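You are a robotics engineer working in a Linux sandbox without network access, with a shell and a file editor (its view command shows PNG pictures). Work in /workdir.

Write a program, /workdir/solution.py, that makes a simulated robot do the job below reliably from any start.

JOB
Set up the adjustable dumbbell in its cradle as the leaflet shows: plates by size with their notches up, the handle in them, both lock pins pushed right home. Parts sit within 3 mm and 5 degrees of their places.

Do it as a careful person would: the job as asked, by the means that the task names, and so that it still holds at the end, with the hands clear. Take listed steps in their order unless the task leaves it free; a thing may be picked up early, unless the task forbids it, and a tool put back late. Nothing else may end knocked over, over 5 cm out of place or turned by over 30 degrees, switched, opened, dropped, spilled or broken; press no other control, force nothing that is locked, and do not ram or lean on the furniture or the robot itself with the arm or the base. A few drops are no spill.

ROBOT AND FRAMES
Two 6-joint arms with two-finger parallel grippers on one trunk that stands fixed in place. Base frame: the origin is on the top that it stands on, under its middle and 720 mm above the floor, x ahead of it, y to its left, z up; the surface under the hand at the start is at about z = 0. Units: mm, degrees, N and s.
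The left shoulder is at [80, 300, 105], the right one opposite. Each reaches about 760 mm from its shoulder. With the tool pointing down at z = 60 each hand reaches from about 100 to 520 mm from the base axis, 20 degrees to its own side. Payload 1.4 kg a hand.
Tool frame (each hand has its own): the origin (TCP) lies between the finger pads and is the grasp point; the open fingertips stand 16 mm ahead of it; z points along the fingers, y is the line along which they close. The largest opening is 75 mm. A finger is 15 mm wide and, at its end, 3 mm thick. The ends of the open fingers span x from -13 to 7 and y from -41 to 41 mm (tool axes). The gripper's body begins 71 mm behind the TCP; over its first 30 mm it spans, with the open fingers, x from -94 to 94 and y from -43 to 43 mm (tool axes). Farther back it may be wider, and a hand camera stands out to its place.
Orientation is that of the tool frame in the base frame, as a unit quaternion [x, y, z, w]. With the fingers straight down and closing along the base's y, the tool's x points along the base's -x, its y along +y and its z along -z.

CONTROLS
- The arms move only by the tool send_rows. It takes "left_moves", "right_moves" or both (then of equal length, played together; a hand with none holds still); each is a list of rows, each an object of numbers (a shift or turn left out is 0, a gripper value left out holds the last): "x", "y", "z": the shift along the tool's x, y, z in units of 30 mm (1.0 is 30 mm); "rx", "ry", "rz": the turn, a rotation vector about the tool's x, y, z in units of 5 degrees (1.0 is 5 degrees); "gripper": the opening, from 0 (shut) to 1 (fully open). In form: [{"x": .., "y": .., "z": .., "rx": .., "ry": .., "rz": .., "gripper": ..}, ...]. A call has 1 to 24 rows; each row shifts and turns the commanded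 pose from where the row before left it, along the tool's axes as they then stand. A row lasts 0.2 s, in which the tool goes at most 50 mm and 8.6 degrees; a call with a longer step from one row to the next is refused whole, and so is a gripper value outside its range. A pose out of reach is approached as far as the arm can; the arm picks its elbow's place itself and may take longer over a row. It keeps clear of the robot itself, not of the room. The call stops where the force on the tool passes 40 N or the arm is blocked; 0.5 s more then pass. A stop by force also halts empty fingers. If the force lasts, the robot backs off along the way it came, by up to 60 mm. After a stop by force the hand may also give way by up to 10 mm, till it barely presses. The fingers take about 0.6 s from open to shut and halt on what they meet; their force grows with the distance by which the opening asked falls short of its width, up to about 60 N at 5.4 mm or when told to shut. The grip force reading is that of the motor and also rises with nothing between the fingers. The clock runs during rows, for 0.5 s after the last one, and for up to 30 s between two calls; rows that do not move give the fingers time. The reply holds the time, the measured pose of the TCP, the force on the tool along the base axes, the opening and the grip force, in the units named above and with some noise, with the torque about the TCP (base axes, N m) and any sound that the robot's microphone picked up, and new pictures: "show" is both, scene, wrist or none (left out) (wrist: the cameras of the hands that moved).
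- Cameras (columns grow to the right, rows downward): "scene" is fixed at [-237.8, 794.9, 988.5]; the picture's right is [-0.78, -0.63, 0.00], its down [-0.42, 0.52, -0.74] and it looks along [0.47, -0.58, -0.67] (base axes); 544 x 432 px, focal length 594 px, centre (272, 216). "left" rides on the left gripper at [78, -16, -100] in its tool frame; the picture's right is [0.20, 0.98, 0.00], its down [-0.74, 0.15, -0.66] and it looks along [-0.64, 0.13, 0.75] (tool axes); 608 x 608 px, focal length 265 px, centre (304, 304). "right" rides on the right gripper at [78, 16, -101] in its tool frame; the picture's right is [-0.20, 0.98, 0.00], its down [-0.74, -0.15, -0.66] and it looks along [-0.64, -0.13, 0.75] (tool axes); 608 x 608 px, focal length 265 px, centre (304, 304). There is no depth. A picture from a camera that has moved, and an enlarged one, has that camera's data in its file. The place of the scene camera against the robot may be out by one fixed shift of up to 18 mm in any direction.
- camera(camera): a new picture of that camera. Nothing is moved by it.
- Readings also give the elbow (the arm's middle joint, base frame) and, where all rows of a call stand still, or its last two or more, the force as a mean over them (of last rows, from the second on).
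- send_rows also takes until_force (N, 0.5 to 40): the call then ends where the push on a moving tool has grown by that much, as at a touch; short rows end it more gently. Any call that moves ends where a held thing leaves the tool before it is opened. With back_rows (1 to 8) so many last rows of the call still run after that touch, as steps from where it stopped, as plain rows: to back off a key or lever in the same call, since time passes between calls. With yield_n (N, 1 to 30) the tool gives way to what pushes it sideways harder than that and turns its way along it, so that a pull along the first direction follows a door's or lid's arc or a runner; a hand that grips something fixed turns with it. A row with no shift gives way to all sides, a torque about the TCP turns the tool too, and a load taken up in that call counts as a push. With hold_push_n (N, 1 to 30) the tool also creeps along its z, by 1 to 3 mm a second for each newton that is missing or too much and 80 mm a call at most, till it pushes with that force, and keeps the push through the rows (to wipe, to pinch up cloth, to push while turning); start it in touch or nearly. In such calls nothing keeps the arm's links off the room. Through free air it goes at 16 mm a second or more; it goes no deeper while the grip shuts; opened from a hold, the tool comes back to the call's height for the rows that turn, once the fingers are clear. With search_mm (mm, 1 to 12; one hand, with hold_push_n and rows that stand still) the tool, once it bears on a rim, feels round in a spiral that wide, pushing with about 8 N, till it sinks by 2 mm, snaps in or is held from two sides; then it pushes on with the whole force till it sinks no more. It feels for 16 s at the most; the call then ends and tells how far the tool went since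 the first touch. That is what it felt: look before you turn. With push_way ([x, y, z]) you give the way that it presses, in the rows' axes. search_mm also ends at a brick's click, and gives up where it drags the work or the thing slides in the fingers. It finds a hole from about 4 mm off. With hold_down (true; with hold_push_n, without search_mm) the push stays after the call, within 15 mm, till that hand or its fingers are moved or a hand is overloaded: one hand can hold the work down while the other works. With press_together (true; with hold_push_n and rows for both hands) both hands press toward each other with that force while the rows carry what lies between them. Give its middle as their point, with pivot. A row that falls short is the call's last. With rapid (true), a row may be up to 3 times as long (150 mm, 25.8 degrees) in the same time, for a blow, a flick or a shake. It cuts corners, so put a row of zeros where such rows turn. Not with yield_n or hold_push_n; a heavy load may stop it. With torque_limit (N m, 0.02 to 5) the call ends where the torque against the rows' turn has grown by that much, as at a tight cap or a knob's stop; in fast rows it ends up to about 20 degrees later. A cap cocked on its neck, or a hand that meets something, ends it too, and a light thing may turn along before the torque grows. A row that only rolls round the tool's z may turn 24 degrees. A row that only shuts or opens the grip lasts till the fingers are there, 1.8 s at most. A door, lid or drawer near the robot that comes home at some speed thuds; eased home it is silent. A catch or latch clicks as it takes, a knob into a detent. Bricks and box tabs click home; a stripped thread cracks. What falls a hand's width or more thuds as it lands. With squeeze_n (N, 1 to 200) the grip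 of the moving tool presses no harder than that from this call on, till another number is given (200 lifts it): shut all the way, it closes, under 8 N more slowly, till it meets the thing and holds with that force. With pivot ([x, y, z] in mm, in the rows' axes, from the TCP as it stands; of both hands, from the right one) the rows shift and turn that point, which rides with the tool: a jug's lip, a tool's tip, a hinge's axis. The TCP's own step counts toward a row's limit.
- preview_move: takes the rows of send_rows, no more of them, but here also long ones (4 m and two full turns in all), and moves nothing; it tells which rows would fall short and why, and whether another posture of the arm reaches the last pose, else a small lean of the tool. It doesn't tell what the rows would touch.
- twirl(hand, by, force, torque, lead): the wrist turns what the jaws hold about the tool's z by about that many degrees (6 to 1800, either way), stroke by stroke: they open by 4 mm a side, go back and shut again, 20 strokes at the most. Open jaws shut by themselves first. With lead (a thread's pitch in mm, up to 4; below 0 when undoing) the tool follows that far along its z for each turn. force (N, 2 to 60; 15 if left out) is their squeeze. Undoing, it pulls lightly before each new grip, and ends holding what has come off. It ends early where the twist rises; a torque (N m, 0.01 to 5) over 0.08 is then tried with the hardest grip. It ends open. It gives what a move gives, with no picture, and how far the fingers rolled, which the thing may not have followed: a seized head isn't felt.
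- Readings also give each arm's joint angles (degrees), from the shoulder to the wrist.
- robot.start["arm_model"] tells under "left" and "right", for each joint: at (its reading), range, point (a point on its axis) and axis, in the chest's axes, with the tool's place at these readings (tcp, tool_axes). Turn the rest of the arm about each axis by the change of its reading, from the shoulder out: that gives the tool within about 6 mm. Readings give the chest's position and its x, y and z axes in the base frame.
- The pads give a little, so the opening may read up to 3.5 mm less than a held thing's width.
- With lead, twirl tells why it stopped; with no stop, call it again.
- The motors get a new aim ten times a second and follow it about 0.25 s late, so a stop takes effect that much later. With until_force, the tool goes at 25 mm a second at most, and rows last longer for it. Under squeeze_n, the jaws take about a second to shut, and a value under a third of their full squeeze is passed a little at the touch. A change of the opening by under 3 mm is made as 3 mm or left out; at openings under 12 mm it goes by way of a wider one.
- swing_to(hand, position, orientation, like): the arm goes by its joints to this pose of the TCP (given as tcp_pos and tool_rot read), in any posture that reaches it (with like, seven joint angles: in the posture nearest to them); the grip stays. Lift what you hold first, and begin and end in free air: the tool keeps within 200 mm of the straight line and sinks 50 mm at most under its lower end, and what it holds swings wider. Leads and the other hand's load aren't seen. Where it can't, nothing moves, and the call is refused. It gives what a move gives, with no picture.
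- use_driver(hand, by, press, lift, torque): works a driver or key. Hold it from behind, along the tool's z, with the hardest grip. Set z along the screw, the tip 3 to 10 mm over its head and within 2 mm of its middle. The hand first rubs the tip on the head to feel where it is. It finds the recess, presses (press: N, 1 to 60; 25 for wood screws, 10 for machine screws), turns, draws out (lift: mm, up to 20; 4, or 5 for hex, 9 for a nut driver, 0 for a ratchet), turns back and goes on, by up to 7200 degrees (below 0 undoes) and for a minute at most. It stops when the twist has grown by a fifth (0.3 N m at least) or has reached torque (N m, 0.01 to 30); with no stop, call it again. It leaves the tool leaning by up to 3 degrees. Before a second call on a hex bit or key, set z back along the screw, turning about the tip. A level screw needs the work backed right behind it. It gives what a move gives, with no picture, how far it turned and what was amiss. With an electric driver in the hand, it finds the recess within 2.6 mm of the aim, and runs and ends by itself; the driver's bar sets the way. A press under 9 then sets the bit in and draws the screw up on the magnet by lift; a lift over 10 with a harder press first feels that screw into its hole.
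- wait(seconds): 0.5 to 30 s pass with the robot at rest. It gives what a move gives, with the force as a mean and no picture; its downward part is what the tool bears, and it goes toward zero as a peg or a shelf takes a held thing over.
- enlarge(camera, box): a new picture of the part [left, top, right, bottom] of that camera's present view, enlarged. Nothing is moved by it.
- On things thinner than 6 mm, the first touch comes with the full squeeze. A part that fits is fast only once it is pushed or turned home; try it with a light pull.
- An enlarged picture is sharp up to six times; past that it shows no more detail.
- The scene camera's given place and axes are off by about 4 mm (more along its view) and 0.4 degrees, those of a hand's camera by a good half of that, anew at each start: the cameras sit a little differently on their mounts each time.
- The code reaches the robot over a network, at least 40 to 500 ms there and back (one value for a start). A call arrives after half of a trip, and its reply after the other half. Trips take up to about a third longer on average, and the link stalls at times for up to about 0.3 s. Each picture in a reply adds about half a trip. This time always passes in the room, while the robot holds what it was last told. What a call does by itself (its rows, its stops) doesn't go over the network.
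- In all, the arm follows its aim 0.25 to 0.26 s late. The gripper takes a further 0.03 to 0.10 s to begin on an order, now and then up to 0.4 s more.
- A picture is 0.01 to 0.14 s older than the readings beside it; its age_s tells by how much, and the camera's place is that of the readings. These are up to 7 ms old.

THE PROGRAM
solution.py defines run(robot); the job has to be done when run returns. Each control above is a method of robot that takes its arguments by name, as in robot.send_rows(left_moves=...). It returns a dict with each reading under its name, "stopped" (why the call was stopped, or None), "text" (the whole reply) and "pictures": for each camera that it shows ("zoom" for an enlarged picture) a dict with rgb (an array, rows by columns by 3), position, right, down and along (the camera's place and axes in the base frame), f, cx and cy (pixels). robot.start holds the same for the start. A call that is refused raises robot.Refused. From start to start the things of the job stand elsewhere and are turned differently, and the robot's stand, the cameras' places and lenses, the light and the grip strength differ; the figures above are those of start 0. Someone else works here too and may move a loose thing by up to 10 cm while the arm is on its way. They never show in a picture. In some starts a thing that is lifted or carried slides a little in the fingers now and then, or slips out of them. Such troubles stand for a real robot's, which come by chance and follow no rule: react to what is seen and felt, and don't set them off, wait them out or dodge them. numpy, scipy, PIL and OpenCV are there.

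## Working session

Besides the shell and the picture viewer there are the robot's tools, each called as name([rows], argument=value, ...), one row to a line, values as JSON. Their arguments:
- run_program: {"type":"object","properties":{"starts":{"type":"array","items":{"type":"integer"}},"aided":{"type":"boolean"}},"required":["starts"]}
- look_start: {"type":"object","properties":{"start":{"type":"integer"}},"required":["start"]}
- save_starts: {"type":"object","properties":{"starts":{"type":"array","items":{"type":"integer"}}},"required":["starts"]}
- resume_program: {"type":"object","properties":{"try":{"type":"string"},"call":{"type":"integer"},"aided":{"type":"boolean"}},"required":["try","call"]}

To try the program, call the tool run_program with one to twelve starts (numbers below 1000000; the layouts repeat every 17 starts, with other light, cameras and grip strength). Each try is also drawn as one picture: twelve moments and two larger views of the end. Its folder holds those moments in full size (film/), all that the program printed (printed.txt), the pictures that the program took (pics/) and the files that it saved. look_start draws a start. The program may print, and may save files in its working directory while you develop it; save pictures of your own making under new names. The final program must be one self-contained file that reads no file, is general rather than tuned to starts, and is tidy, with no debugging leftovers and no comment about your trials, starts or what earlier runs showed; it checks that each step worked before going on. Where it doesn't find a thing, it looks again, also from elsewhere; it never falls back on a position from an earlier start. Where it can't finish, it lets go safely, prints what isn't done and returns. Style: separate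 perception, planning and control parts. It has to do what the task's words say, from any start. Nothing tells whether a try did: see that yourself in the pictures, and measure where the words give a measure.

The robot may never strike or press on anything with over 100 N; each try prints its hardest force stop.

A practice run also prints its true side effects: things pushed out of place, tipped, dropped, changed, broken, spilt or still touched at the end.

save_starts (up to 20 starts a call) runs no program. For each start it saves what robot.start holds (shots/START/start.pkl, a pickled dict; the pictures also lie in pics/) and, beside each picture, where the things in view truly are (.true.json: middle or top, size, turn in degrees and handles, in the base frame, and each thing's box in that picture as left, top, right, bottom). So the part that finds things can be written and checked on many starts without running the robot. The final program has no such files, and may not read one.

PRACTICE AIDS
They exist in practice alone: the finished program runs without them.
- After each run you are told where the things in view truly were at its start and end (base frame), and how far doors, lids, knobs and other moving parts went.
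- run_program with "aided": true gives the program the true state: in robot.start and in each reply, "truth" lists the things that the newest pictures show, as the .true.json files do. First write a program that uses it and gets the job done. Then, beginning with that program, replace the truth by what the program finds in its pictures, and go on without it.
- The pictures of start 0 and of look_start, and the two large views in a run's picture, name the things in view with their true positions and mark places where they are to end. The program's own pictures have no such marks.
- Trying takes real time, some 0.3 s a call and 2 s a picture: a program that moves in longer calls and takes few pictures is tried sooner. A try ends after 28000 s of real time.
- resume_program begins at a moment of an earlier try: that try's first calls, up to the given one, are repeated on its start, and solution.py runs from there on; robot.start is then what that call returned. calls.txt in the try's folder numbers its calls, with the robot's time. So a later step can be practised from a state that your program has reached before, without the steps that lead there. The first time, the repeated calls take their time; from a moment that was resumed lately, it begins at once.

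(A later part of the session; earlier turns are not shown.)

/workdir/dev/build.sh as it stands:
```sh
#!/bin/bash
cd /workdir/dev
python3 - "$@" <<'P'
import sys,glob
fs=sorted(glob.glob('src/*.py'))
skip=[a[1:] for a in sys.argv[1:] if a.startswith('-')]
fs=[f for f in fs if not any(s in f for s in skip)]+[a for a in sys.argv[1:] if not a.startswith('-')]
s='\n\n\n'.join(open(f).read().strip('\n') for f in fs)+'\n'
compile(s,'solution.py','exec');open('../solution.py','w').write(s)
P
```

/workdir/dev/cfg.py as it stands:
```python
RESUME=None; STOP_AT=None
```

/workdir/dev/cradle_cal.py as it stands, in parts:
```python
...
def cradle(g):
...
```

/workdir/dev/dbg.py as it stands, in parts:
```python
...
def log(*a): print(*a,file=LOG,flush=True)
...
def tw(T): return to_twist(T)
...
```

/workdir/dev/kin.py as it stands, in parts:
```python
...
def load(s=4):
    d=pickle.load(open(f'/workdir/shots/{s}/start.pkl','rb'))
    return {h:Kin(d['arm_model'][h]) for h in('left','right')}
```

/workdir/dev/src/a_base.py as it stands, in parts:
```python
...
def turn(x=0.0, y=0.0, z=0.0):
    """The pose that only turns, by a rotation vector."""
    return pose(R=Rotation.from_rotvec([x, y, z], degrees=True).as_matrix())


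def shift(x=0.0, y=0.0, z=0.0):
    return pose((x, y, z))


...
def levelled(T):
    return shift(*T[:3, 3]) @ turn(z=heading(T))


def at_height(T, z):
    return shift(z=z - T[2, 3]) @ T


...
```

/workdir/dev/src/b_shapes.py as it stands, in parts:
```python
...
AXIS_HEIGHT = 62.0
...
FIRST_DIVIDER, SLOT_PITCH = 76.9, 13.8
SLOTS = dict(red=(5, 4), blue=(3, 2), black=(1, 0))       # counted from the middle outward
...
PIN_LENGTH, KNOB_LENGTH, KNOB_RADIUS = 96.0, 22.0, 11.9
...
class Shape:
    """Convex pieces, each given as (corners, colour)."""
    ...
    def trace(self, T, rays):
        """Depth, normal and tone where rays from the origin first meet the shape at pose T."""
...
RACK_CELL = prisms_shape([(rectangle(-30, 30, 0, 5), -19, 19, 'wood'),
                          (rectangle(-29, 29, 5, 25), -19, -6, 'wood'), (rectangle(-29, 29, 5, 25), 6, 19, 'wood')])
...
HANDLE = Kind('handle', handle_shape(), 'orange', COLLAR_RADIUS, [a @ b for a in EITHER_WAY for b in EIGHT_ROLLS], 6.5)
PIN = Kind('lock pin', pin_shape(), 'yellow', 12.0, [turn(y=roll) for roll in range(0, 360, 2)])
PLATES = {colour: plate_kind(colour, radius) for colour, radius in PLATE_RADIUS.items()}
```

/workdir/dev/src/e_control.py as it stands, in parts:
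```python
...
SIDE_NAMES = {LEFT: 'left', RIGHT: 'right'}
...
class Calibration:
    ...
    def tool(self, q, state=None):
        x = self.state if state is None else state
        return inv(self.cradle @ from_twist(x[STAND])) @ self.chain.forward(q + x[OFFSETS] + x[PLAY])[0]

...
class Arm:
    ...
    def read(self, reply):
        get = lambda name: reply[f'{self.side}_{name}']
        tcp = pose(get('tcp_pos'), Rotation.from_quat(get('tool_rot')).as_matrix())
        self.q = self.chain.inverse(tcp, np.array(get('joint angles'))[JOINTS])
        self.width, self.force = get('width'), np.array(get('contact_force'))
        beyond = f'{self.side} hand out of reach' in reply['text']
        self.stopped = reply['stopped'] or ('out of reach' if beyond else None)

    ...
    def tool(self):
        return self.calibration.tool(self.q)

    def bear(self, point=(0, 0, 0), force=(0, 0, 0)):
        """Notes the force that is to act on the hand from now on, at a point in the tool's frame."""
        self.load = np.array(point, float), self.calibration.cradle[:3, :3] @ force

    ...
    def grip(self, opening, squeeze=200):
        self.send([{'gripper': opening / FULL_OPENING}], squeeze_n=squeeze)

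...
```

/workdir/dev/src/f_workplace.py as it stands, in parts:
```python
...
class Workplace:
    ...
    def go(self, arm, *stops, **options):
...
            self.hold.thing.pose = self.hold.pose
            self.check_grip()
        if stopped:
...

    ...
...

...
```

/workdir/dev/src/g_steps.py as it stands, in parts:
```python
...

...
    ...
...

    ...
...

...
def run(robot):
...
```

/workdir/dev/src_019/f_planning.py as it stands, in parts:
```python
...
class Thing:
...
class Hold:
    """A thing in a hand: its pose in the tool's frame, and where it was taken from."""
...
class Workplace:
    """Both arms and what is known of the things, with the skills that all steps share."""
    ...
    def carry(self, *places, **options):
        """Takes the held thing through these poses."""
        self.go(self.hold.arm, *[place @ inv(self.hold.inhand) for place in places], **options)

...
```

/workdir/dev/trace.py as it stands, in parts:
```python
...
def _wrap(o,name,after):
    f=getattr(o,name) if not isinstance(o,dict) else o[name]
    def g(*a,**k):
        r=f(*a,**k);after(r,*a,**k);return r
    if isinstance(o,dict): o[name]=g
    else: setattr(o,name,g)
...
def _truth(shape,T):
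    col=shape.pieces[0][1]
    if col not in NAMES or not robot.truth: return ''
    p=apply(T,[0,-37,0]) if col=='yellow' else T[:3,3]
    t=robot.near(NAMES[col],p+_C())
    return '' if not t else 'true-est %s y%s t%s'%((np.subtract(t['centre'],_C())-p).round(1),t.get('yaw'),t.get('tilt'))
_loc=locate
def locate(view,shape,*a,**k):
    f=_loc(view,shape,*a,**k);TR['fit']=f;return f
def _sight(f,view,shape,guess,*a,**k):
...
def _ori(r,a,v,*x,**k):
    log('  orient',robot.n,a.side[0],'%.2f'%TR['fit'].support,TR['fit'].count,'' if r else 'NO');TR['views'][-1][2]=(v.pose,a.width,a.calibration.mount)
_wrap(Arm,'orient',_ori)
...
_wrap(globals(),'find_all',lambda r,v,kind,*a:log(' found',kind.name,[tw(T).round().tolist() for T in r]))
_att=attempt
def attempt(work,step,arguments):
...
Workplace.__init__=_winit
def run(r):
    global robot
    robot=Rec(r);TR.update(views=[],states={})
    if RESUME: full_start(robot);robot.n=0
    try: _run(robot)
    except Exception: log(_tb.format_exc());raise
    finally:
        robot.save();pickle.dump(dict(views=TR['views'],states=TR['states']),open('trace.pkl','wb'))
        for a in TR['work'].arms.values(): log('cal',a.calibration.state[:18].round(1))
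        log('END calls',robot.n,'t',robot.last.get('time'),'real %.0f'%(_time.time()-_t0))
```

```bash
        places = np.linspace(start[:3, 3], goal[:3, 3], count + 2)[1:-1]
        return [start, *[pose(p, self.calibration.tool(q)[:3, :3]) for p, q in zip(places, joints)], goal]

    def relax(self):''')
sub(f,"return [(shape, self.tool @ shift(y=side * self.width / 2)) for side, shape in FINGERS.items()]","return finger_bodies(self.tool, self.width)")
sub(f,"others, max(least, 0.42))","others, 0.62)")
P
rm src/f_planning.py
cat > src/f_workplace.py <<'P'
# ---------------------------------------------------------------------------------------------
# Planning: what is known of the things, and the skills that all steps share.
# ---------------------------------------------------------------------------------------------

TRAVEL_HEIGHT = 142.0            # of the lowest part of a hand and its load, clear of all plates
WORK_AREA = np.mgrid[60:540:4, -520:521:4].reshape(2, -1).T.astype(float)     # in the base frame
# Where a hand looks from, as (fingertips, yaw, pitch) for the left hand; the right one mirrors them.
FIRST_LOOKOUTS = [((345, 110, 150), 0, 15), ((345, 210, 150), 0, 15), ((270, 110, 150), 0, 15),
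                  ((420, 150, 150), 0, 22), ((345, 330, 150), 0, 15), ((190, 200, 150), 0, 15)]      # base frame
LOOKOUTS = dict(behind=((90, 275, 165), 0, 22), far_behind=((100, 370, 165), 10, 25), beside=((10, 260, 160), 0, 15),
                before=((-100, 270, 150), 0, 12), middle=((-130, 70, 150), -60, 12), near=((-190, 150, 150), -30, 15),
                over=((60, 70, 175), -20, 25), across=((-70, 300, 155), -70, 15), outside=((-90, 380, 160), 10, 15))
SEARCH_LOOKOUTS = [((20, 0, 185), 0, 22), ((40, 70, 185), -50, 22), ((40, -70, 185), 50, 22),        # round a place
                   ((110, 0, 200), 0, 25), ((-90, 0, 170), 0, 15), ((20, 170, 175), -20, 20), ((20, -170, 175), 20, 20)]


class Trouble(Exception):
    """A step did not go as meant."""


def hand_pose(tip, yaw=0.0, pitch=0.0, tilt=0.0):
    """The tool's pose by its fingertips. Pitch points them away from the camera, tilt away from the robot."""
    down = pose(R=np.diag([-1.0, 1.0, -1.0]))
    return shift(*tip) @ turn(y=-tilt) @ turn(z=yaw) @ turn(y=-pitch) @ down @ shift(z=-FINGERTIP)


def lookout_pose(lookout, side):
    (x, y, z), yaw, pitch = lookout
    return hand_pose((x, side * y, z), side * yaw, pitch)


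class Thing:
    def __init__(self, kind, place):
        self.kind, self.pose = kind, place
        self.strayed = False         # it has fallen or been moved, and may lie in any way
        self.missed = []             # the grasps that have failed on it


class Grasp:
    """The tool's pose on a thing. The hand stops to look at these heights over a place this far back from it."""

    def __init__(self, place, width, opening, heights=(70, 0), back=30):
        self.pose, self.width, self.opening, self.heights, self.back = place, width, opening, heights, back

    def tool(self, place, height=None):
        """The tool's pose on a thing at this place, or at a height on the way there."""
        return place @ self.pose if height is None else shift(z=height) @ place @ self.pose @ shift(z=-self.back)


class Hold:
    """A thing in a hand, and its pose in the tool's frame."""

    def __init__(self, arm, thing, grasp):
        self.arm, self.thing, self.grasp = arm, thing, grasp
        self.note(thing.pose)

    @property
    def pose(self):
        return self.arm.tool @ self.inhand

    def note(self, place):
        """Takes over a measured pose; a plate held by its faces always lies flat between the pads."""
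        self.inhand = inv(self.arm.tool) @ place
        if self.grasp.width == PLATE_THICKNESS:
            y, z = np.sign(self.inhand[:3, 1]) * [0, 1, 0], self.inhand[:3, 2] * [1, 0, 1]
            z /= np.linalg.norm(z)
            self.inhand = pose(self.inhand[:3, 3] * [1, 0, 1], np.c_[np.cross(y, z), y, z])
        self.thing.pose = self.pose


class Workplace:
    def __init__(self, robot):
        self.arms = {sign: Arm(robot, sign) for sign in SIDE_NAMES}
        self.cradle = CRADLE.shape       # with all that has been put into it
        self.loose, self.lost, self.holders = [], [], []
        self.hold = None
        self.busy = set()                # the arms that are not parked

    # Moving

    def held_by(self, arm):
        return self.hold if self.hold and self.hold.arm is arm else None

    def go(self, arm, *stops, **options):
        stopped = None if arm.move(*stops, **options) else arm.stopped
        if self.held_by(arm):
            self.hold.thing.pose = self.hold.pose
            self.check_grip()
        if stopped:
            raise Trouble(f'the {arm.side} arm did not get there ({stopped})')

    def carry(self, *places, **options):
        """Takes the held thing through these poses."""
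        self.go(self.hold.arm, *[place @ inv(self.hold.inhand) for place in places], **options)

    def aloft(self, arm, tool):
        """This pose of the tool, raised if need be till the hand and its load pass over everything."""
        hold = self.held_by(arm)
        bodies = [(PALM, tool), *finger_bodies(tool, arm.width)]
        bodies += [(hold.thing.kind.shape, tool @ hold.inhand)] if hold else []
        return shift(z=max(0, TRAVEL_HEIGHT - min(apply(T, shape.corners)[:, 2].min() for shape, T in bodies))) @ tool

    def travel(self, arm, goal, opening=None):
        """Takes a hand up, across and down to the goal."""
        self.busy.add(arm)
        stops = [self.aloft(arm, T) for T in arm.way(self.aloft(arm, arm.tool), self.aloft(arm, goal))]
        pace = 18 if self.held_by(arm) else 30
        if stops[0][2, 3] > arm.tool[2, 3] + 25:
            self.go(arm, stops.pop(0), pace=pace * 2 / 3)
        self.go(arm, *stops, goal, pace=pace, opening=None if self.held_by(arm) else opening)

    def park(self, arm):
        """Takes a hand up out of the way, to where it overlooks the cradle's other end."""
        self.travel(arm, hand_pose((-20, arm.sign * 170, 230), -60 * arm.sign, 55, 20), FULL_OPENING)
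        self.busy.discard(arm)
        self.observe(arm)

    def clear_hands(self):
        for arm in list(self.busy):
            self.park(arm)

    def use(self, side):
        """The arm of this side, with the other one out of its way."""
        if self.arms[-side] in self.busy:
            self.park(self.arms[-side])
        return self.arms[side]

    # Looking

    def bodies(self, but=None):
        return [(thing.kind.shape, thing.pose) for thing in self.loose if thing is not but]

    def around(self, thing=None):
        """All that may hide the thing."""
        return [(self.cradle, np.eye(4)), *self.bodies(thing), *(self.holders if thing and thing.strayed else [])]

    def observe(self, arm, points=None):
        view = arm.look(points)
        arm.orient(view, self.cradle, self.bodies() + self.arms[-arm.sign].fingers)
        return view

    def look_from(self, side, tool):
        self.travel(self.use(side), tool, FULL_OPENING)
        return self.observe(self.arms[side])

    def take_stock(self, side, view, kinds):
        """Notes the things of these kinds that stand laid out in the view and are not known yet."""
        places = apply(self.arms[side].calibration.base, np.c_[WORK_AREA, np.zeros(len(WORK_AREA))])[:, :2]
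        places = places[(np.abs(places) > [60, 178]).any(1)]
        for kind in kinds:
            for place in find_all(view, kind, places, self.around()):
                if all(np.linalg.norm(place[:2, 3] - thing.pose[:2, 3]) > 15 for thing in self.loose):
                    self.loose.append(Thing(kind, levelled(kind.plainest(place))))
                    self.holders += [(kind.holder, at_height(levelled(place), 0))] if kind.holder else []

    def find(self, kind, sides, first):
        """A thing of the kind on one of these sides; looks from the named lookout first, then from all."""
        def known():
            things = [thing for thing in self.loose
                      if thing.kind is kind and any(side * thing.pose[1, 3] > -60 for side in sides)]
            return min(things, key=lambda thing: (not thing.strayed, abs(thing.pose[1, 3])), default=None)
        for side, name in product(sides, sorted(LOOKOUTS, key=lambda name: name != first)):
            if not known():
                view = self.look_from(side, lookout_pose(LOOKOUTS[name], side))
                self.take_stock(side, view, PLATES.values() if kind in PLATES.values() else [kind])
        if not known():
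            self.lose(Thing(kind, lookout_pose(LOOKOUTS[first], sides[0])), 'was not found')
        return known()

    def lose(self, thing, why):
        """Notes that a thing has to be searched for, and gives up this go."""
        self.loose = [other for other in self.loose if other is not thing]
        self.lost.append(thing)
        thing.strayed, thing.missed = True, []
        raise Trouble(f'the {thing.kind.name} {why}')

    def search(self):
        """Looks from ever more places for what has got lost, and for what that may have knocked over."""
        near = self.lost[0].pose[:3, 3]
        side = LEFT if near[1] > 0 else RIGHT
        goals = [shift(min(near[0], 105), near[1]) @ lookout_pose(lookout, side) for lookout in SEARCH_LOOKOUTS]
        goals += [lookout_pose(lookout, side) for lookout in LOOKOUTS.values()]
        views = []
        for goal in filter(self.arms[side].reaches, goals):
            views.append(self.look_from(side, goal))
            if len(views) == 3:
                self.recount(views, near)
            for thing in self.lost[:] if len(views) >= 3 else []:
                place = find_stray(views[-5:], thing.kind, thing.pose[:3, 3], self.around(thing))
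                if place is not None:
                    thing.pose = place
                    self.lost.remove(thing)
                    self.loose.append(thing)
            if not self.lost:
                break
        self.lost.clear()

    def recount(self, views, near):
        """Counts those things near a place as lost that no longer show where they stood."""
        for thing in [thing for thing in self.loose if np.linalg.norm(thing.pose[:2, 3] - near[:2]) < 200]:
            evidences = [Evidence(view, thing.kind, self.around(thing), True) for view in views]
            if mean_evidence(evidences, thing.pose)[0] < 0:
                with suppress(Trouble):
                    self.lose(thing, 'has been knocked')

    def follow_up(self, arm, thing, slack):
        """Looks again at a thing that the hand is coming to."""
        place = find_near(self.observe(arm), thing.kind, thing.pose, slack, self.around(thing), thing.strayed)
        if place is None or np.linalg.norm(place[:2, 3] - thing.pose[:2, 3]) > 6 * slack:
            self.lose(thing, 'is not where it was')
        if thing.strayed:
            thing.pose = place
        elif thing.kind in PLATES.values() and abs(heading(inv(thing.pose) @ place)) < 5:
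            thing.pose = pose(place[:3, 3], thing.pose[:3, :3])      # edge on, a plate's turn shows poorly
        else:
            thing.pose = levelled(place)

    # Holding

    def pick(self, arm, thing, grasp):
        """Comes to a thing by stages, looking at each, and grips it."""
        self.travel(arm, grasp.tool(thing.pose, grasp.heights[0]), grasp.opening)
        self.follow_up(arm, thing, 5)
        thing.missed.append(grasp)
        for height in grasp.heights[1:]:
            self.go(arm, grasp.tool(thing.pose, height), pace=12)
            self.follow_up(arm, thing, 2)
        if grasp.back:
            self.go(arm, grasp.tool(thing.pose) @ shift(z=-grasp.back / 3), pace=6)
            self.follow_up(arm, thing, 2)
            self.go(arm, grasp.tool(thing.pose), pace=4, free=False)
            arm.relax()
        else:
            self.go(arm, grasp.tool(thing.pose), pace=10)
        arm.grip(0)
        if abs(arm.width - grasp.width + 1) > 3:
            arm.grip(grasp.opening)
            self.go(arm, arm.tool @ shift(z=-grasp.back), pace=8)
            raise Trouble(f'the grip missed the {thing.kind.name}')
        thing.missed.clear()
        self.hold = Hold(arm, thing, grasp)
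        arm.bear(self.hold.inhand[:3, 3], (0, 0, -thing.kind.weight))

    def check_grip(self):
        hold = self.hold
        if hold.arm.stopped:
            hold.arm.grip(0)
        if hold.arm.width < hold.grasp.width - 5:
            self.hold = None
            hold.arm.bear()
            self.lose(hold.thing, 'slipped out of the fingers')

    def look_at_held(self, cov, view=None):
        """Measures anew how the held thing lies in the fingers."""
        hold = self.hold
        view = view or self.observe(hold.arm)
        fit = sight(view, hold.thing.kind.shape, hold.pose, cov, self.around(hold.thing), enough=0.42)
        hold.note(fit.pose if fit.support > 0.25 else hold.pose)

    def release(self, opening):
        """Lets go of the held thing, with no push left on it."""
        arm = self.hold.arm
        arm.bear()
        arm.relax()
        arm.grip(opening)
        self.hold = None

    def set_down(self, rest):
        """Stands or lays the held thing on the bench in this pose."""
        hold = self.hold
        arm, thing = hold.arm, hold.thing
        self.travel(arm, shift(z=45) @ rest @ inv(hold.inhand))
        for height, doubt in ((20, 3), (8, 1)):
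            self.look_at_held(spread(doubt, doubt))
            self.carry(shift(z=height) @ rest, pace=8)
        self.carry(shift(z=-4) @ rest, pace=4, free=False)
        self.release(hold.grasp.opening)
        thing.pose, thing.strayed = thing.kind.plainest(shift(*(hold.pose - rest)[:2, 3]) @ rest), True
        self.go(arm, arm.tool @ shift(z=-40), pace=6)

    # Choosing grasps

    def obstacles(self, arm, thing):
        other = self.arms[-arm.sign]
        return [(self.cradle, np.eye(4)), (LEAFLET_ROOM, np.eye(4)), (PALM, other.tool), *other.fingers,
                *self.bodies(thing), *self.holders]

    def room(self, arm, thing, grasp, place):
        """The least gap that the hand leaves on its way to the thing at this place; -inf if it can't get there."""
        tool = grasp.tool(place)
        way = [tool @ shift(z=-3), tool @ shift(z=-15), grasp.tool(place, 0), grasp.tool(place, 40)]
        if tool[2, 2] > -0.42 or gap([(PALM, tool)], []) < 7 or not all(map(arm.reaches, (tool, way[-1]))):
            return -np.inf
        obstacles = self.obstacles(arm, thing)
        gaps = [(gap(finger_bodies(T, grasp.opening), obstacles), gap([(PALM, T)], obstacles) - 6) for T in way]
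        return min(np.min(gaps), np.min(gaps[1:]) - 1)

    def plan_rest(self, arm, thing, grasps, rests):
        """The first of these grasps that can put the thing down, in a pose from the earliest group of rests."""
        obstacles = self.obstacles(arm, thing)
        for group in rests:
            group = [rest for rest in group if gap([(thing.kind.shape, shift(z=WIDE_GAP) @ rest)], obstacles) > 10]
            for grasp, rest in product(grasps, group):
                if self.room(arm, thing, grasp, rest) > 1:
                    return grasp, rest
        raise Trouble(f'there is no way to take the {thing.kind.name} and put it down')

    def plan_regrasp(self, arm, thing, grasps, rests):
        rooms = {grasp: self.room(arm, thing, grasp, thing.pose) for grasp in grasps if grasp not in thing.missed}
        usable = sorted((grasp for grasp in rooms if rooms[grasp] > -1), key=lambda grasp: -min(rooms[grasp], 2.5))
        return self.plan_rest(arm, thing, usable, rests)
P
cat > src/g_steps.py <<'P'
# ---------------------------------------------------------------------------------------------
# Planning: the job's steps. Each one looks before it acts and checks what it has done; after a
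# Trouble it is called again, and goes on from the state that things are in.
# ---------------------------------------------------------------------------------------------

PLATE_TOPS = AXIS_HEIGHT + max(PLATE_RADIUS.values())
ATTEMPTS = 8
FREE_SPOTS = [(-10, 265), (-20, 330), (-130, 160)]       # beside the cradle's left end; the right one mirrors them


class Bearings:
    """Finds the cradle and calibrates an arm by several views of it."""

    def __init__(self, work, side):
        self.work, self.side, self.name = work, side, f'find the cradle with the {SIDE_NAMES[side]} hand'

    def carry_out(self):
        work = self.work
        arm = work.use(self.side)
        for lookout in FIRST_LOOKOUTS:
            arm.calibration.restart(np.eye(4))
            work.travel(arm, lookout_pose(lookout, self.side), FULL_OPENING)
            if self.recognise(arm) and self.calibrate(arm):
                return
        arm.calibration.restart(np.eye(4))
        work.busy.discard(arm)
        raise Trouble('the cradle was not found')

    def recognise(self, arm):
        view = arm.look()
        for guess in likely_poses(Evidence(view, CRADLE, []), WORK_AREA[::3], 2):
            arm.calibration.restart(CRADLE.plainest(guess))
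            arm.place_view(view)
            if arm.orient(view, CRADLE.shape, least=0.42):
                return True
        return False

    def calibrate(self, arm):
        good = 0
        for lookout in [((-20, 60, 115), -20, 15), ((-20, 110, 145), -80, 20), ((20, 140, 145), 15, 20)]:
            self.work.go(arm, lookout_pose(lookout, self.side))
            good += arm.orient(arm.look(), CRADLE.shape, least=0.4)
        return good >= 2

    def abandon(self):
        """Nothing is held yet."""


class Fitting:
    """One part's way to its place. A subclass tells how it is grasped, lifted, put in, looked at and mended."""

    def __init__(self, work, name, kind, sides, place):
        self.work, self.name, self.kind, self.sides, self.place = work, name, kind, sides, place
        self.side, self.thing, self.rest = sides[0], None, None

    @property
    def arm(self):
        return self.work.arms[self.side]

    @property
    def off(self):
        """How far the thing is from its place, as a twist."""
        return to_twist(inv(self.place) @ self.thing.pose)

    def is_in(self):
        return (np.abs(self.off) < self.MENDABLE).all()

    def carry_out(self):
        work = self.work
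        if work.hold and work.hold.grasp is not self.grasp:
            work.set_down(self.rest)
        if work.lost:
            work.search()
        if self.thing not in work.loose:
            self.thing = work.find(self.kind, self.sides, self.LOOKOUT)
        if not work.hold and not self.is_in():
            self.fetch()
        if work.hold:
            self.lift()
            self.put_in()
        self.check()

    def fetch(self):
        """Takes the thing in the usual grasp; one that lies wrong for that is first put right."""
        work, thing = self.work, self.thing
        arm = work.use(self.side)
        for _ in range(3):
            if not thing.strayed or thing.pose[2, 2] > 0.975 and work.room(arm, thing, self.grasp, thing.pose) > -2:
                return work.pick(arm, thing, self.grasp)
            grasp, self.rest = work.plan_regrasp(arm, thing, self.other_grasps, self.rests())
            work.pick(arm, thing, grasp)
            work.set_down(self.rest)
        raise Trouble(f'the {self.kind.name} still lies wrong')

    def check(self):
        """Mends what is off, then counts the thing as part of the cradle."""
        work, thing = self.work, self.thing
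        for _ in range(4):
            fit = self.inspect()
            thing.pose = fit.pose
            if fit.support < 0.25 or not self.is_in():
                work.lose(thing, 'does not show at its place')
            if (np.abs(self.off) < self.TOLERANCE).all():
                work.loose.remove(thing)
                work.cradle = work.cradle.joined(self.kind.shape, self.place)
                return
            self.mend()
        raise Trouble(f'the {self.kind.name} does not sit right')

    def abandon(self):
        """Puts down whatever is still in the hand."""
        hold = self.work.hold
        if hold:
            if hold.grasp is self.grasp:
                self.lift()
            self.work.set_down(self.work.plan_rest(hold.arm, hold.thing, [hold.grasp], self.rests())[1])

    def on_free_spots(self, height, turns):
        return [shift(x, self.side * y, height) @ T for x, y in FREE_SPOTS for T in turns]


class PlateFitting(Fitting):
    LOOKOUT = 'behind'
    TOLERANCE, MENDABLE = [3, 3, 3, 4, 3.5, 4], [9, 5, 9, 8, 22, 8]

    def __init__(self, work, colour, end, slot):
        super().__init__(work, f'seat a {colour} plate in slot {slot + 1} of the {SIDE_NAMES[end]} end',
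                         PLATES[colour], [end], shift(0, end * (FIRST_DIVIDER + SLOT_PITCH * (slot + 0.5)), AXIS_HEIGHT))
        self.radius = radius = PLATE_RADIUS[colour]
        self.grasp = Grasp(hand_pose((-19, 0, radius - 12), 0, 20), PLATE_THICKNESS, 27, (137 - 2 * radius, 20), 0)
        # The fingers must stay above the outer neighbour, so the plate drops the last bit by itself.
        self.drop = 2 if slot == 5 else 8 if slot == SLOTS[colour][0] else 14

    @cached_property
    def other_grasps(self):
        """By the faces, anywhere round the rim; or across one prong, with a finger in the notch."""
        radius, prong = self.radius, self.radius - NOTCH_HALF
        faces = [Grasp(turn(y=angle) @ hand_pose((0, 0, radius - 16), yaw, pitch), PLATE_THICKNESS, 27)
                 for pitch in (10, -15, 35) for yaw in (0, 180) for angle in range(45, 360, 45)]
        prongs = [Grasp(face @ turn(x=-90) @ hand_pose((x, -7, -3), 90 * way, way * lean), prong, prong + 14)
                  for lean in (35, 20, 0, 55, -20) for way in (1, -1) for face in EITHER_WAY
                  for x in (-radius + prong / 2, radius - prong / 2)]
        return faces + prongs

    def rests(self):
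        """Best notch up; else ever nearer to that, or flat with the notch towards the robot."""
        yaws = [turn(z=yaw) @ way for yaw in (0, 25, -25) for way in EITHER_WAY]
        upright = [self.on_free_spots(self.radius, [yaw @ turn(y=roll * sign) for yaw in yaws for sign in {1, -1}])
                   for roll in (0, 45, 90)]
        flat = [turn(z=yaw) @ turn(x=90) @ way for yaw in (-90, -135, -45) for way in EITHER_WAY]
        return upright + [self.on_free_spots(PLATE_THICKNESS / 2, flat)]

    def sight_face(self):
        """The plate over its end of the cradle, as the other hand sees it."""
        work, thing = self.work, self.thing
        view = work.observe(work.arms[-self.side], box_corners((0, thing.pose[1, 3], 90), (110, 40, 100)))
        cov = spread(6, 0.7, 6, 0.3, 10, 0.3)
        return sight(view, self.kind.shape, thing.pose, cov, work.around(thing) + self.arm.fingers)

    def measure(self, both_hands):
        """Measures anew how the held plate lies: its face by the other hand, its edge by the holding one."""
        work, hold = self.work, self.work.hold
        face = self.sight_face() if both_hands else None
        view = work.observe(self.arm, np.r_[box_corners((0, hold.pose[1, 3], DIVIDER_TOP), (58, 30, 0)),
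                                            box_corners(hold.pose[:3, 3], (40, 8, 40))])
        slack = 0.7
        if face:
            hold.note(face.pose if face.support > 0.3 else hold.pose)
            slack = 0.7 if face.support > 0.3 else 3
        cov = spread(slack, 1.5, slack, 0.2, slack, 0.2)
        fit = sight(view, self.kind.shape, hold.pose, cov, work.around(self.thing), 0.4)
        if fit.support > 0.22:
            self.arm.calibration.learn_pad_plane(apply(inv(view.pose), fit.pose[:3, 3]))
        hold.note(fit.pose if fit.support > 0.22 else hold.pose)

    def bring(self, height, aside, both_hands=False, **options):
        """Aims the plate at a pose over its place; returns by how much it misses that."""
        self.work.carry(shift(0, aside, height) @ self.place, **options)
        self.measure(both_hands)
        return self.off - [0, aside, height, 0, 0, 0]

    @property
    def carrying_height(self):
        return PLATE_TOPS + 10 + 1.05 * self.radius

    def lift(self):
        here = self.thing.pose
        self.work.carry(shift(z=25) @ here, at_height(levelled(here), self.carrying_height), pace=20)

    def put_in(self):
        work, place, arm = self.work, self.place, self.arm
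        hover = DIVIDER_TOP + self.radius - AXIS_HEIGHT + 8
        work.carry(at_height(shift(y=-4 * self.side) @ place, self.carrying_height) @ turn(y=-12))
        work.carry(shift(0, -4 * self.side, hover + 14) @ place, pace=15)
        self.measure(both_hands=True)
        for aside in (0, 0, 2, -2, 4, -4):
            for k in range(4):
                off = self.bring(hover - 2 * k, aside, pace=6)
                if abs(off[0]) < 2.5 and abs(off[1]) < 0.7:
                    break
            if self.bring(self.drop, aside, both_hands=True, pace=5, free=False)[2] < 4.5:
                break
            work.carry(shift(0, aside, hover + 8) @ place, pace=8)
        else:
            raise Trouble(f'the {self.kind.name} does not go into its slot')
        work.release(16)
        self.thing.pose, self.thing.strayed = place, False
        work.go(arm, at_height(arm.tool, 150), pace=15)

    def inspect(self):
        return self.sight_face()

    def mend(self):
        """Rolls a plate that hangs askew in its seat back, with the shut fingertips in its notch."""
        work, arm = self.work, self.arm
        x, _, z = apply(self.thing.pose, [0, 0, self.radius - 9])

        def tip(x, height):
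            return hand_pose((x, self.place[1, 3], z + height), 0, 15)
        work.travel(arm, tip(x, 30), 0)
        for height in (14, 0):
            work.observe(arm)
            work.go(arm, tip(x, height), pace=5, free=height > 0)
        work.go(arm, tip(-3.5 * np.sign(x), 0), pace=3, free=False)
        work.go(arm, tip(0, 0), tip(0, 40), pace=6)


class HandleFitting(Fitting):
    LOOKOUT = 'middle'
    TOLERANCE, MENDABLE = [3, 3, 3.5, 3, 4, 3], [5, 5, 5, 4, 6, 4]
    CARRYING_HEIGHT = PLATE_TOPS + COLLAR_RADIUS + 15

    def __init__(self, work):
        super().__init__(work, 'lay the handle in the plates', HANDLE, [RIGHT, LEFT], shift(z=AXIS_HEIGHT))
        self.other_grasps = [Grasp(hand_pose((0, 0, 0), yaw, 8, tilt) @ shift(z=FINGERTIP - 3), 28, 60)
                             for tilt in (0, 20, -20) for yaw in (90, -90)]
        self.grasp, self.seen = None, None

    def rests(self):
        return [[shift(x, 0, COLLAR_RADIUS) @ way for x in (-140, -170) for way in EITHER_WAY]]

    def fetch(self):
        self.side = LEFT if (inv(self.work.arms[RIGHT].calibration.base) @ self.thing.pose)[1, 3] > 70 else RIGHT
        self.grasp = Grasp(hand_pose((0, 0, 0), -90 * self.side, 8, 16) @ shift(z=FINGERTIP - 3), 28, 60, (100, 50), 0)
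        super().fetch()

    def lift(self):
        self.work.carry(at_height(levelled(self.thing.pose), self.CARRYING_HEIGHT), pace=12)

    def measure(self):
        """Along its axis the holding hand sees the handle better, across it the other hand does."""
        work, thing = self.work, self.thing
        work.look_at_held(spread(1, 1, 1, 3, 1, 1))
        view = work.observe(work.arms[-self.side])
        cov = spread(2, 2, 1.5, 0.7, 1, 0.7)
        fit = sight(view, HANDLE.shape, thing.pose, cov, work.around(thing) + self.arm.fingers, 0.45)
        self.seen = to_twist(inv(self.place) @ fit.pose) if fit.support > 0.28 else self.off
        self.seen[1] += 0.7 * (self.off[1] - self.seen[1])

    def bring(self, height, aside=0.0, **options):
        """Moves the handle by as much as it was last seen to be off; returns whether it got down that far."""
        correction = shift(0, aside, height) @ self.place @ inv(self.place @ from_twist(self.seen))
        self.work.go(self.arm, correction @ self.arm.tool, **options)
        self.measure()
        return self.seen[2] < height + 4.5

    def steer(self, height, across, along, aside=0.0):
        for k in (3, 2, 1, 0):
            if not self.bring(height + k, aside, pace=6) and self.seen[2] > height + 10:
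                return False
            if abs(self.seen[0]) + abs(self.seen[5]) * RAD * 160 < across and abs(self.seen[1] - aside) < along:
                break
        return True

    def put_in(self):
        work, arm = self.work, self.arm
        work.look_at_held(spread(2, 2, 2, 3, 3, 2))
        work.travel(work.arms[-self.side], hand_pose((0, -self.side * 235, 215), 90 * self.side, 35, 18), FULL_OPENING)
        work.carry(at_height(self.place, self.CARRYING_HEIGHT), pace=15)
        self.measure()
        if not (self.steer(98, 4, 1.2) and self.steer(78, 4, 2) and self.steer(64, 1.8, 2)):
            raise Trouble('the handle does not pass the plates')
        for aside in (0, 0, 0, 1, -1, 2, -2):
            if not self.steer(28, 3, 0.7, aside):
                raise Trouble('the handle does not go into the notches')
            if self.bring(10, aside, pace=5, free=False):
                break
        else:
            raise Trouble('the handle does not go down between the dividers')
        self.bring(-4, pace=5, free=False)
        if self.seen[2] > 4:
            raise Trouble('the handle does not go down into its seats')
        work.release(45)
        self.thing.pose, self.thing.strayed = self.place, False
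        work.go(arm, shift(z=100) @ arm.tool, pace=15)

    def inspect(self):
        view = self.work.observe(self.arm)
        return sight(view, HANDLE.shape, self.place, spread(2, 1, 3, 1, 3, 1), self.work.around(self.thing))

    def mend(self):
        self.fetch()
        self.lift()
        self.put_in()


class PinFitting(Fitting):
    LOOKOUT = 'before'
    TOLERANCE, MENDABLE = [3, 2.2, 3, 5, 180, 5], [6, PIN_LENGTH, 6, 8, 180, 8]
    SEEKING = [(0, 0), (0, 3), (0, -3), (3, 0), (-3, 0), (0, 6), (0, -6), (3, 4), (-3, 4), (3, -4), (-3, -4)]

    def __init__(self, work, end):
        face = FIRST_DIVIDER + SLOT_PITCH * 5.5 + PLATE_THICKNESS / 2
        super().__init__(work, f'push the {SIDE_NAMES[end]} lock pin home', PIN, [end],
                         turn(z=90 - 90 * end) @ shift(0, face, AXIS_HEIGHT - HOLE_DROP))
        self.grasp = Grasp(hand_pose((0, 17, 0), 90, -34) @ shift(z=5), 2 * KNOB_RADIUS, 50, (90, 45, 15), 0)
        self.other_grasps = [Grasp(hand_pose((0, 11, -6), yaw, pitch), 2 * KNOB_RADIUS, 45)
                             for pitch in (10, -15, 30) for yaw in (90, -90)]

    def rests(self):
        yaws = [turn(z=90 - 90 * self.side + yaw) for yaw in (0, 25, -25, 90, -90)]
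        return [[shift(x, self.side * y, KNOB_RADIUS) @ yaw for x, y in ((-10, 330), (-180, 300)) for yaw in group]
                for group in (yaws[:3], yaws[3:])]

    def lift(self):
        if self.is_in():
            self.work.carry(self.place @ shift(y=PIN_LENGTH + 25), pace=6, free=False)
        self.work.carry(shift(z=48) @ levelled(self.thing.pose), pace=10)

    def measure(self, cov):
        work = self.work
        view = work.observe(self.arm)
        shaft = [(x, y, 0) for x in (-14, 14) for y in (-PIN_LENGTH - 25, -8)]
        view.dull(apply(inv(view.pose) @ work.hold.pose, shaft))
        work.look_at_held(cov, view)

    def bring(self, depth, aside=(0, 0), **options):
        """Aims the tip this deep into the hole; returns how deep and how far aside it has got."""
        self.work.carry(self.place @ shift(aside[0], PIN_LENGTH - depth, aside[1]), **options)
        self.work.observe(self.arm)
        x, y, z = apply(inv(self.place) @ self.work.hold.pose, [0, -PIN_LENGTH, 0])
        return -y, np.array([x, z])

    def put_in(self):
        work, arm = self.work, self.arm
        waiting = self.place @ shift(-55 * self.side, PIN_LENGTH + 60, 20)
        if self.thing.strayed:
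            work.travel(arm, waiting @ inv(work.hold.inhand))
        work.carry(waiting, pace=15)
        self.measure(spread(2, 3, 3, 1.5, 0.1, 1.5))
        self.bring(-18, pace=12)
        for aside in self.SEEKING:
            for depth in (-9, -7, -5):
                if np.linalg.norm(self.bring(depth, aside, pace=5)[1] - aside) < 1.2:
                    break
            if self.bring(12, aside, pace=4, free=False)[0] > 6:
                break
        else:
            self.bring(-25, pace=8)
            raise Trouble('the pin does not find its hole')
        for depth in (40, 70, PIN_LENGTH):
            if self.bring(depth, aside, pace=5, free=False)[0] < depth - 22:
                raise Trouble('the pin sticks in its hole')
        for push in (5, 10):
            arm.bear(work.hold.inhand[:3, 3], (0, self.side * push, 0))
            self.bring(PIN_LENGTH, aside, pace=5, free=False)
        work.release(34)
        self.thing.pose, self.thing.strayed = self.place, False
        self.back_off()

    def back_off(self):
        tool = self.arm.tool
        self.work.go(self.arm, shift(y=self.side * 12) @ tool, shift(0, self.side * 25, 25) @ tool, pace=6)

    def inspect(self):
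        view = self.work.observe(self.arm, apply(self.place, box_corners((0, 0, 0), (45, 45, 30))))
        return sight(view, PIN.shape, self.thing.pose, spread(0.7, 4, 0.7, 0.5, 0.1, 0.5), self.work.around(self.thing))

    def mend(self):
        """Pushes the pin further in, with the shut fingertips on its knob."""
        work, arm = self.work, self.arm

        def tip(gap):
            return self.place @ hand_pose((0, KNOB_LENGTH + 6 + gap, -4), 90, -34)
        work.travel(arm, tip(self.off[1] + 12), 0)
        work.observe(arm)
        work.go(arm, tip(0), pace=4, free=False)
        arm.bear((0, 0, FINGERTIP), (0, self.side * 12, 0))
        try:
            work.go(arm, tip(0), pace=4, free=False)
        finally:
            arm.bear()
        self.back_off()


def job_steps(work):
    """The leaflet's steps, in their order."""
    return [*[Bearings(work, side) for side in SIDE_NAMES],
            *[PlateFitting(work, colour, end, slot) for colour in PLATES for end in SIDE_NAMES for slot in SLOTS[colour]],
            HandleFitting(work),
            *[PinFitting(work, end) for end in SIDE_NAMES]]


def attempt(robot, action):
    for _ in range(ATTEMPTS):
        try:
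            action()
            return True
        except (Trouble, robot.Refused) as trouble:
            print(f'Trouble: {trouble}.')
    return False


def run(robot):
    work = Workplace(robot)
    steps = job_steps(work)
    while steps and attempt(robot, steps[0].carry_out):
        steps.pop(0)
    if steps:
        attempt(robot, steps[0].abandon)
    attempt(robot, work.clear_hands)
    print('Not done: ' + '; '.join(step.name for step in steps) + '.' if steps else 'The dumbbell is set up.')
P
sed -i 's/^from functools import cached_property/from contextlib import suppress\nfrom functools import cached_property/' src/a_base.py
./build.sh && export OMP_NUM_THREADS=1 OPENBLAS_NUM_THREADS=1 && python3 -W ignore -c "
from core import *
for k in (CRADLE,PIN,HANDLE,PLATES['red']): print(k.name,[yaw for yaw in np.arange(-180, 180, 7.5) if np.allclose(k.plainest(turn(z=yaw)), turn(z=yaw))][::4])
"; awk 'length>120{print FILENAME": "FNR}' src/*.py
```

```text
cradle [np.float64(-90.0), np.float64(-60.0), np.float64(-30.0), np.float64(0.0), np.float64(30.0), np.float64(60.0), np.float64(90.0)]
lock pin [np.float64(-180.0), np.float64(-150.0), np.float64(-120.0), np.float64(-90.0), np.float64(-60.0), np.float64(-30.0), np.float64(0.0), np.float64(30.0), np.float64(60.0), np.float64(90.0), np.float64(120.0), np.float64(150.0)]
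handle [np.float64(-90.0), np.float64(-60.0), np.float64(-30.0), np.float64(0.0), np.float64(30.0), np.float64(60.0), np.float64(90.0)]
red plate [np.float64(-90.0), np.float64(-60.0), np.float64(-30.0), np.float64(0.0), np.float64(30.0), np.float64(60.0), np.float64(90.0)]
src/g_steps.py: 128
src/g_steps.py: 399
```

```bash
cd /workdir/dev
python3 - <<'P'
def sub(f,a,b,n=1):
    s=open(f).read();assert s.count(a)>=1,(f,a);open(f,'w').write(s.replace(a,b,n))
f='src/g_steps.py'
sub(f,"[6, PIN_LENGTH, 6, 8, 180, 8]","[6, PIN_LENGTH + 20, 6, 8, 180, 8]")
sub(f,'''        super().__init__(work, f'seat a {colour} plate in slot {slot + 1} of the {SIDE_NAMES[end]} end',
                         PLATES[colour], [end], shift(0, end * (FIRST_DIVIDER + SLOT_PITCH * (slot + 0.5)), AXIS_HEIGHT))
''','''        name = f'seat a {colour} plate in slot {slot + 1} of the {SIDE_NAMES[end]} end'
        place = shift(0, end * (FIRST_DIVIDER + SLOT_PITCH * (slot + 0.5)), AXIS_HEIGHT)
        super().__init__(work, name, PLATES[colour], [end], place)
''')
sub(f,'''    return [*[Bearings(work, side) for side in SIDE_NAMES],
            *[PlateFitting(work, colour, end, slot) for colour in PLATES for end in SIDE_NAMES for slot in SLOTS[colour]],
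            HandleFitting(work),
            *[PinFitting(work, end) for end in SIDE_NAMES]]
''','''    bearings = [Bearings(work, side) for side in SIDE_NAMES]
    plates = [PlateFitting(work, colour, end, slot) for colour in PLATES for end in SIDE_NAMES for slot in SLOTS[colour]]
    return [*bearings, *plates, HandleFitting(work), *[PinFitting(work, end) for end in SIDE_NAMES]]
''')
s=open('trace.py').read()
a=s.index('_att=attempt');b=s.index('def run(r):')
s=s[:a]+'''def _stray(r,views,kind,near,known): log(' stray',robot.n,kind.name,len(views),None if r is None else (tw(r).round(1),'normal',r[:3,1].round(2),'up',r[:3,2].round(2),_truth(kind.shape,r)))
_wrap(globals(),'find_stray',_stray)
_wrap(Workplace,'plan_rest',lambda r,w,a,t,gs,rs:log(' plan',len(gs),'grasp',tw(r[0].pose).round(),r[0].width,'tool',tw(r[0].tool(t.pose)).round(),'rest',tw(r[1]).round()))
_att=attempt
def attempt(rb,action):
    step=action.__self__;work=TR['work']
    key=getattr(step,'name','clear')+('' if action.__name__!='abandon' else ' abandon')
    if TR.get('skip') and key!=TR['skip']: return True
    if TR.get('skip') and TR.get('thing') is not None: step.thing=TR['thing'];work.hold and setattr(work.hold,'grasp',step.grasp)
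    TR['skip']=None
    if STOP_AT and STOP_AT(key): raise Halt()
    def st():
        log('==',key,'call',robot.n,'t',robot.last.get('time'),'real %.0f'%(_time.time()-_t0))
        TR['states'][robot.n]=(key,_dump(work,step));TR['step']=step
        try: action()
        except Trouble as t: log('TROUBLE',robot.n,t);raise
    return _att(rb,st)
class Halt(Exception): pass
def _dump(w,step):
    h=w.hold;al=w.loose+w.lost;t=getattr(step,'thing',None)
    return pickle.dumps(dict(arms={e:(a.calibration.state,a.calibration.cov,a.calibration.nominal_mount,a.calibration.cradle,a.aim,a.bias,a.load) for e,a in w.arms.items()},
      pieces=w.cradle.pieces,loose=[(t.kind.name,t.pose,t.strayed,t in w.lost) for t in al],holders=[T for _,T in w.holders],thing=al.index(t) if t in al else None,busy=[a.side for a in w.busy],hold=h and (h.arm.side,al.index(h.thing),h.inhand)))
_init=Workplace.__init__
def _winit(w,r):
    _init(w,r);TR['work']=w
    if RESUME:
        key,d=pickle.load(open('/workdir/runs/%s/trace.pkl'%RESUME[0],'rb'))['states'][RESUME[1]];d=pickle.loads(d);TR['skip']=key;robot.n=RESUME[1]
        if not isinstance(key,str):
            TR['skip']='seat a %s plate in slot %d of the %s end'%(key[1][0],key[1][2]+1,SIDE_NAMES[key[1][1]]) if key[0]=='seat_plate' else 'lay the handle in the plates' if key[0]=='seat_handle' else 'push the %s lock pin home'%SIDE_NAMES[key[1][0]]
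            d['holders']=[at_height(levelled(T),0) for n,T in d['loose'] if 'plate' in n];d['loose']=[(n,T,False,False) for n,T in d['loose']];d['thing']=None
        for e,x in d['arms'].items():
            a=w.arms[e];c=a.calibration;c.state,c.cov,c.nominal_mount,c.cradle,a.aim,a.bias,a.load=x
        K={k.name:k for k in [HANDLE,PIN,*PLATES.values()]};A={a.side:a for a in w.arms.values()}
        w.cradle=Shape(d['pieces']);w.busy={A[s] for s in d['busy']};w.holders=[(RACK_CELL,T) for T in d['holders']];al=[]
        for n,T,s,l in d['loose']:
            t=Thing(K[n],T);t.strayed=s;al.append(t);(w.lost if l else w.loose).append(t)
        TR['thing']=None if d['thing'] is None else al[d['thing']]
        if d['hold']:
            s,k,H=d['hold'][:3];w.hold=Hold(A[s],al[k],Grasp(None,0,0));w.hold.inhand=H
Workplace.__init__=_winit
'''+s[b:]
s=s.replace("    except Exception: log(","    except Halt: print('halted')\n    except Exception: log(")
s=s.replace("'' if r else 'NO');","'') if r or TR.pop('tried',0) else None;TR['tried']=0;")
s=s.replace("f=_loc(view,shape,*a,**k);TR['fit']=f;return f","f=_loc(view,shape,*a,**k);TR['fit']=f;TR['tried']=shape.pieces[0][1]=='grey';return f")
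s=s.replace("TR['fit'].count,'') if r","TR['fit'].count,'' if r else 'FAILED') if r")
open('trace.py','w').write(s)
P
cat > x_drop.py <<'P'
# dev only: lets go of things on purpose to practise the recovery
import random as _rd
_lift=PlateFitting.lift
def _lift2(s):
    if getattr(s,'dropped',0) or not DROP(s.name): return _lift(s)
    s.dropped=1;g=_rd.Random(s.name+str(s.work.arms[1].calibration.nominal_mount[0,3].round(3)))
    here=s.thing.pose;z=g.uniform(here[2,3]+40,s.carrying_height);T=at_height(here,z)
    k=(z-here[2,3])/100
    s.work.carry(shift(z=25)@here,shift(g.uniform(-12,12)*k,g.uniform(-7,7)*k,0)@T@turn(y=g.uniform(-25,15)*k,x=g.uniform(-4,4)*k),pace=20)
    log('DROP',robot.n,tw(s.thing.pose).round());s.arm.grip(16);robot.wait(seconds=1);s.work.go(s.arm,shift(z=40)@s.arm.tool,shift(z=41)@s.arm.tool) if 0 else None
    h=s.work.hold;s.work.hold=None;s.arm.bear();s.work.lose(h.thing,'was dropped on purpose')
PlateFitting.lift=_lift2
P
cat > mk.sh <<'P'
#!/bin/bash
# mk.sh [resume tuple] [stop lambda] [drop lambda] [extra files]
cd /workdir/dev; echo "RESUME=${1:-None}; STOP_AT=${2:-None}; DROP=${3:-lambda n:False}" > cfg.py; ./build.sh dbg.py cfg.py x_drop.py $4 trace.py
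P
./mk.sh; grep -n "orient" trace.py
```

```text
33:    log('  orient',robot.n,a.side[0],'%.2f'%TR['fit'].support,TR['fit'].count,'' if r else 'FAILED') if r or TR.pop('tried',0) else None;TR['tried']=0;TR['views'][-1][2]=(v.pose,a.width,a.calibration.mount)
34:_wrap(Arm,'orient',_ori)
```

run_program(starts=[104,108], aided=true)

```text
start 104: the program ran to its end; ended at 776 s after 434 calls; force stops 0; side effects: none; picture: runs/020_start104/film.png
truly, at the start (base frame, mm): large weight plate middle [455.0, 262.0, 57.0], turned -90.0 degrees; large weight plate middle [455.0, 148.0, 57.0], turned -90.0 degrees; medium weight plate middle [455.0, 300.0, 51.0], turned -90.0 degrees; medium weight plate middle [455.0, 186.0, 51.0], turned -90.0 degrees; small weight plate middle [455.0, 110.0, 45.0], turned -90.0 degrees; small weight plate middle [455.0, 224.0, 45.0], turned -90.0 degrees; lock pin middle [230.0, 218.0, 12.0], turned -1.0 degrees; large weight plate middle [455.0, -440.0, 57.0], turned -90.0 degrees; large weight plate middle [455.0, -326.0, 57.0], turned -90.0 degrees; medium weight plate middle [455.0, -288.0, 51.0], turned -90.0 degrees; medium weight plate middle [455.0, -402.0, 51.0], turned -90.0 degrees; small weight plate middle [455.0, -250.0, 45.0], turned -90.0 degrees; small weight plate middle [455.0, -364.0, 45.0], turned -90.0 degrees; lock pin middle [230.0, -358.0, 12.0], turned -179.0 degrees; dumbbell handle middle [249.0, -92.0, 40.0], turned 87.0 degrees; white rope cord middle [417.0, 515.0, 3.0]
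truly, at the end (base frame, mm): large weight plate middle [350.0, 14.0, 62.0], turned -90.0 degrees; large weight plate middle [350.0, 27.0, 62.0], turned -90.0 degrees; medium weight plate middle [350.0, 42.0, 62.0], turned -90.0 degrees; medium weight plate middle [351.0, 55.0, 62.0], turned -90.0 degrees; small weight plate middle [350.0, 82.0, 62.0], turned -90.0 degrees; small weight plate middle [350.0, 69.0, 62.0], turned -90.0 degrees; lock pin middle [351.0, 50.0, 35.0], turned 0.0 degrees; large weight plate middle [350.0, -154.0, 62.0], turned -90.0 degrees; large weight plate middle [350.0, -168.0, 62.0], turned -90.0 degrees; medium weight plate middle [350.0, -195.0, 62.0], turned -90.0 degrees; medium weight plate middle [350.0, -181.0, 62.0], turned -90.0 degrees; small weight plate middle [350.0, -222.0, 62.0], turned -90.0 degrees; small weight plate middle [350.0, -209.0, 62.0], turned -90.0 degrees; lock pin middle [350.0, -191.0, 35.0], turned 0.0 degrees; dumbbell handle middle [350.0, -70.0, 62.0], turned 90.0 degrees; dumbbell leaflet middle [626.0, -145.0, 133.0], turned -91.0 degrees
The dumbbell is set up.

start 108: the program ran to its end; ended at 1018 s after 582 calls; force stops 0; side effects: none; picture: runs/020_start108/film.png
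truly, at the start (base frame, mm): large weight plate middle [455.0, 312.0, 57.0], turned -90.0 degrees; large weight plate middle [455.0, 198.0, 57.0], turned -90.0 degrees; medium weight plate middle [455.0, 350.0, 51.0], turned -90.0 degrees; medium weight plate middle [455.0, 236.0, 51.0], turned -90.0 degrees; small weight plate middle [455.0, 160.0, 45.0], turned -90.0 degrees; small weight plate middle [455.0, 274.0, 45.0], turned -90.0 degrees; lock pin middle [230.0, 268.0, 12.0], turned -1.0 degrees; large weight plate middle [455.0, -390.0, 57.0], turned -90.0 degrees; large weight plate middle [455.0, -276.0, 57.0], turned -90.0 degrees; medium weight plate middle [455.0, -238.0, 51.0], turned -90.0 degrees; medium weight plate middle [455.0, -352.0, 51.0], turned -90.0 degrees; small weight plate middle [455.0, -200.0, 45.0], turned -90.0 degrees; small weight plate middle [455.0, -314.0, 45.0], turned -90.0 degrees; lock pin middle [230.0, -308.0, 12.0], turned -179.0 degrees; dumbbell handle middle [224.0, -39.0, 40.0], turned 78.0 degrees; white rope cord middle [417.0, 565.0, 3.0]
truly, at the end (base frame, mm): large weight plate middle [350.0, 64.0, 62.0], turned -90.0 degrees; large weight plate middle [350.0, 77.0, 62.0], turned -90.0 degrees; medium weight plate middle [350.0, 91.0, 62.0], turned -90.0 degrees; medium weight plate middle [349.0, 105.0, 62.0], turned -90.0 degrees; small weight plate middle [349.0, 132.0, 62.0], turned -90.0 degrees; small weight plate middle [349.0, 119.0, 62.0], turned -90.0 degrees; lock pin middle [349.0, 101.0, 35.0], turned -179.0 degrees; large weight plate middle [350.0, -104.0, 62.0], turned -90.0 degrees; large weight plate middle [349.0, -117.0, 62.0], turned -90.0 degrees; medium weight plate middle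 [350.0, -146.0, 62.0], turned -90.0 degrees; medium weight plate middle [350.0, -131.0, 62.0], turned -90.0 degrees; small weight plate middle [350.0, -173.0, 62.0], turned -90.0 degrees; small weight plate middle [350.0, -159.0, 62.0], turned -90.0 degrees; lock pin middle [367.0, -224.0, 59.0], turned 75.0 degrees; dumbbell handle middle [350.0, -20.0, 62.0], turned 90.0 degrees; dumbbell leaflet middle [630.0, -24.0, 133.0], turned -89.0 degrees
Trouble: the blue plate slipped out of the fingers.
Trouble: the blue plate slipped out of the fingers.
Trouble: the blue plate slipped out of the fingers.
Trouble: the lock pin does not show at its place.
Trouble: there is no way to take the lock pin and put it down.
Trouble: there is no way to take the lock pin and put it down.
Trouble: there is no way to take the lock pin and put it down.
Trouble: there is no way to take the lock pin and put it down.
Trouble: there is no way to take the lock pin and put it down.
Trouble: there is no way to take the lock pin and put it down.
Trouble: there is no way to take the lock pin and put it down.
Not done: push the right lock pin home.
```

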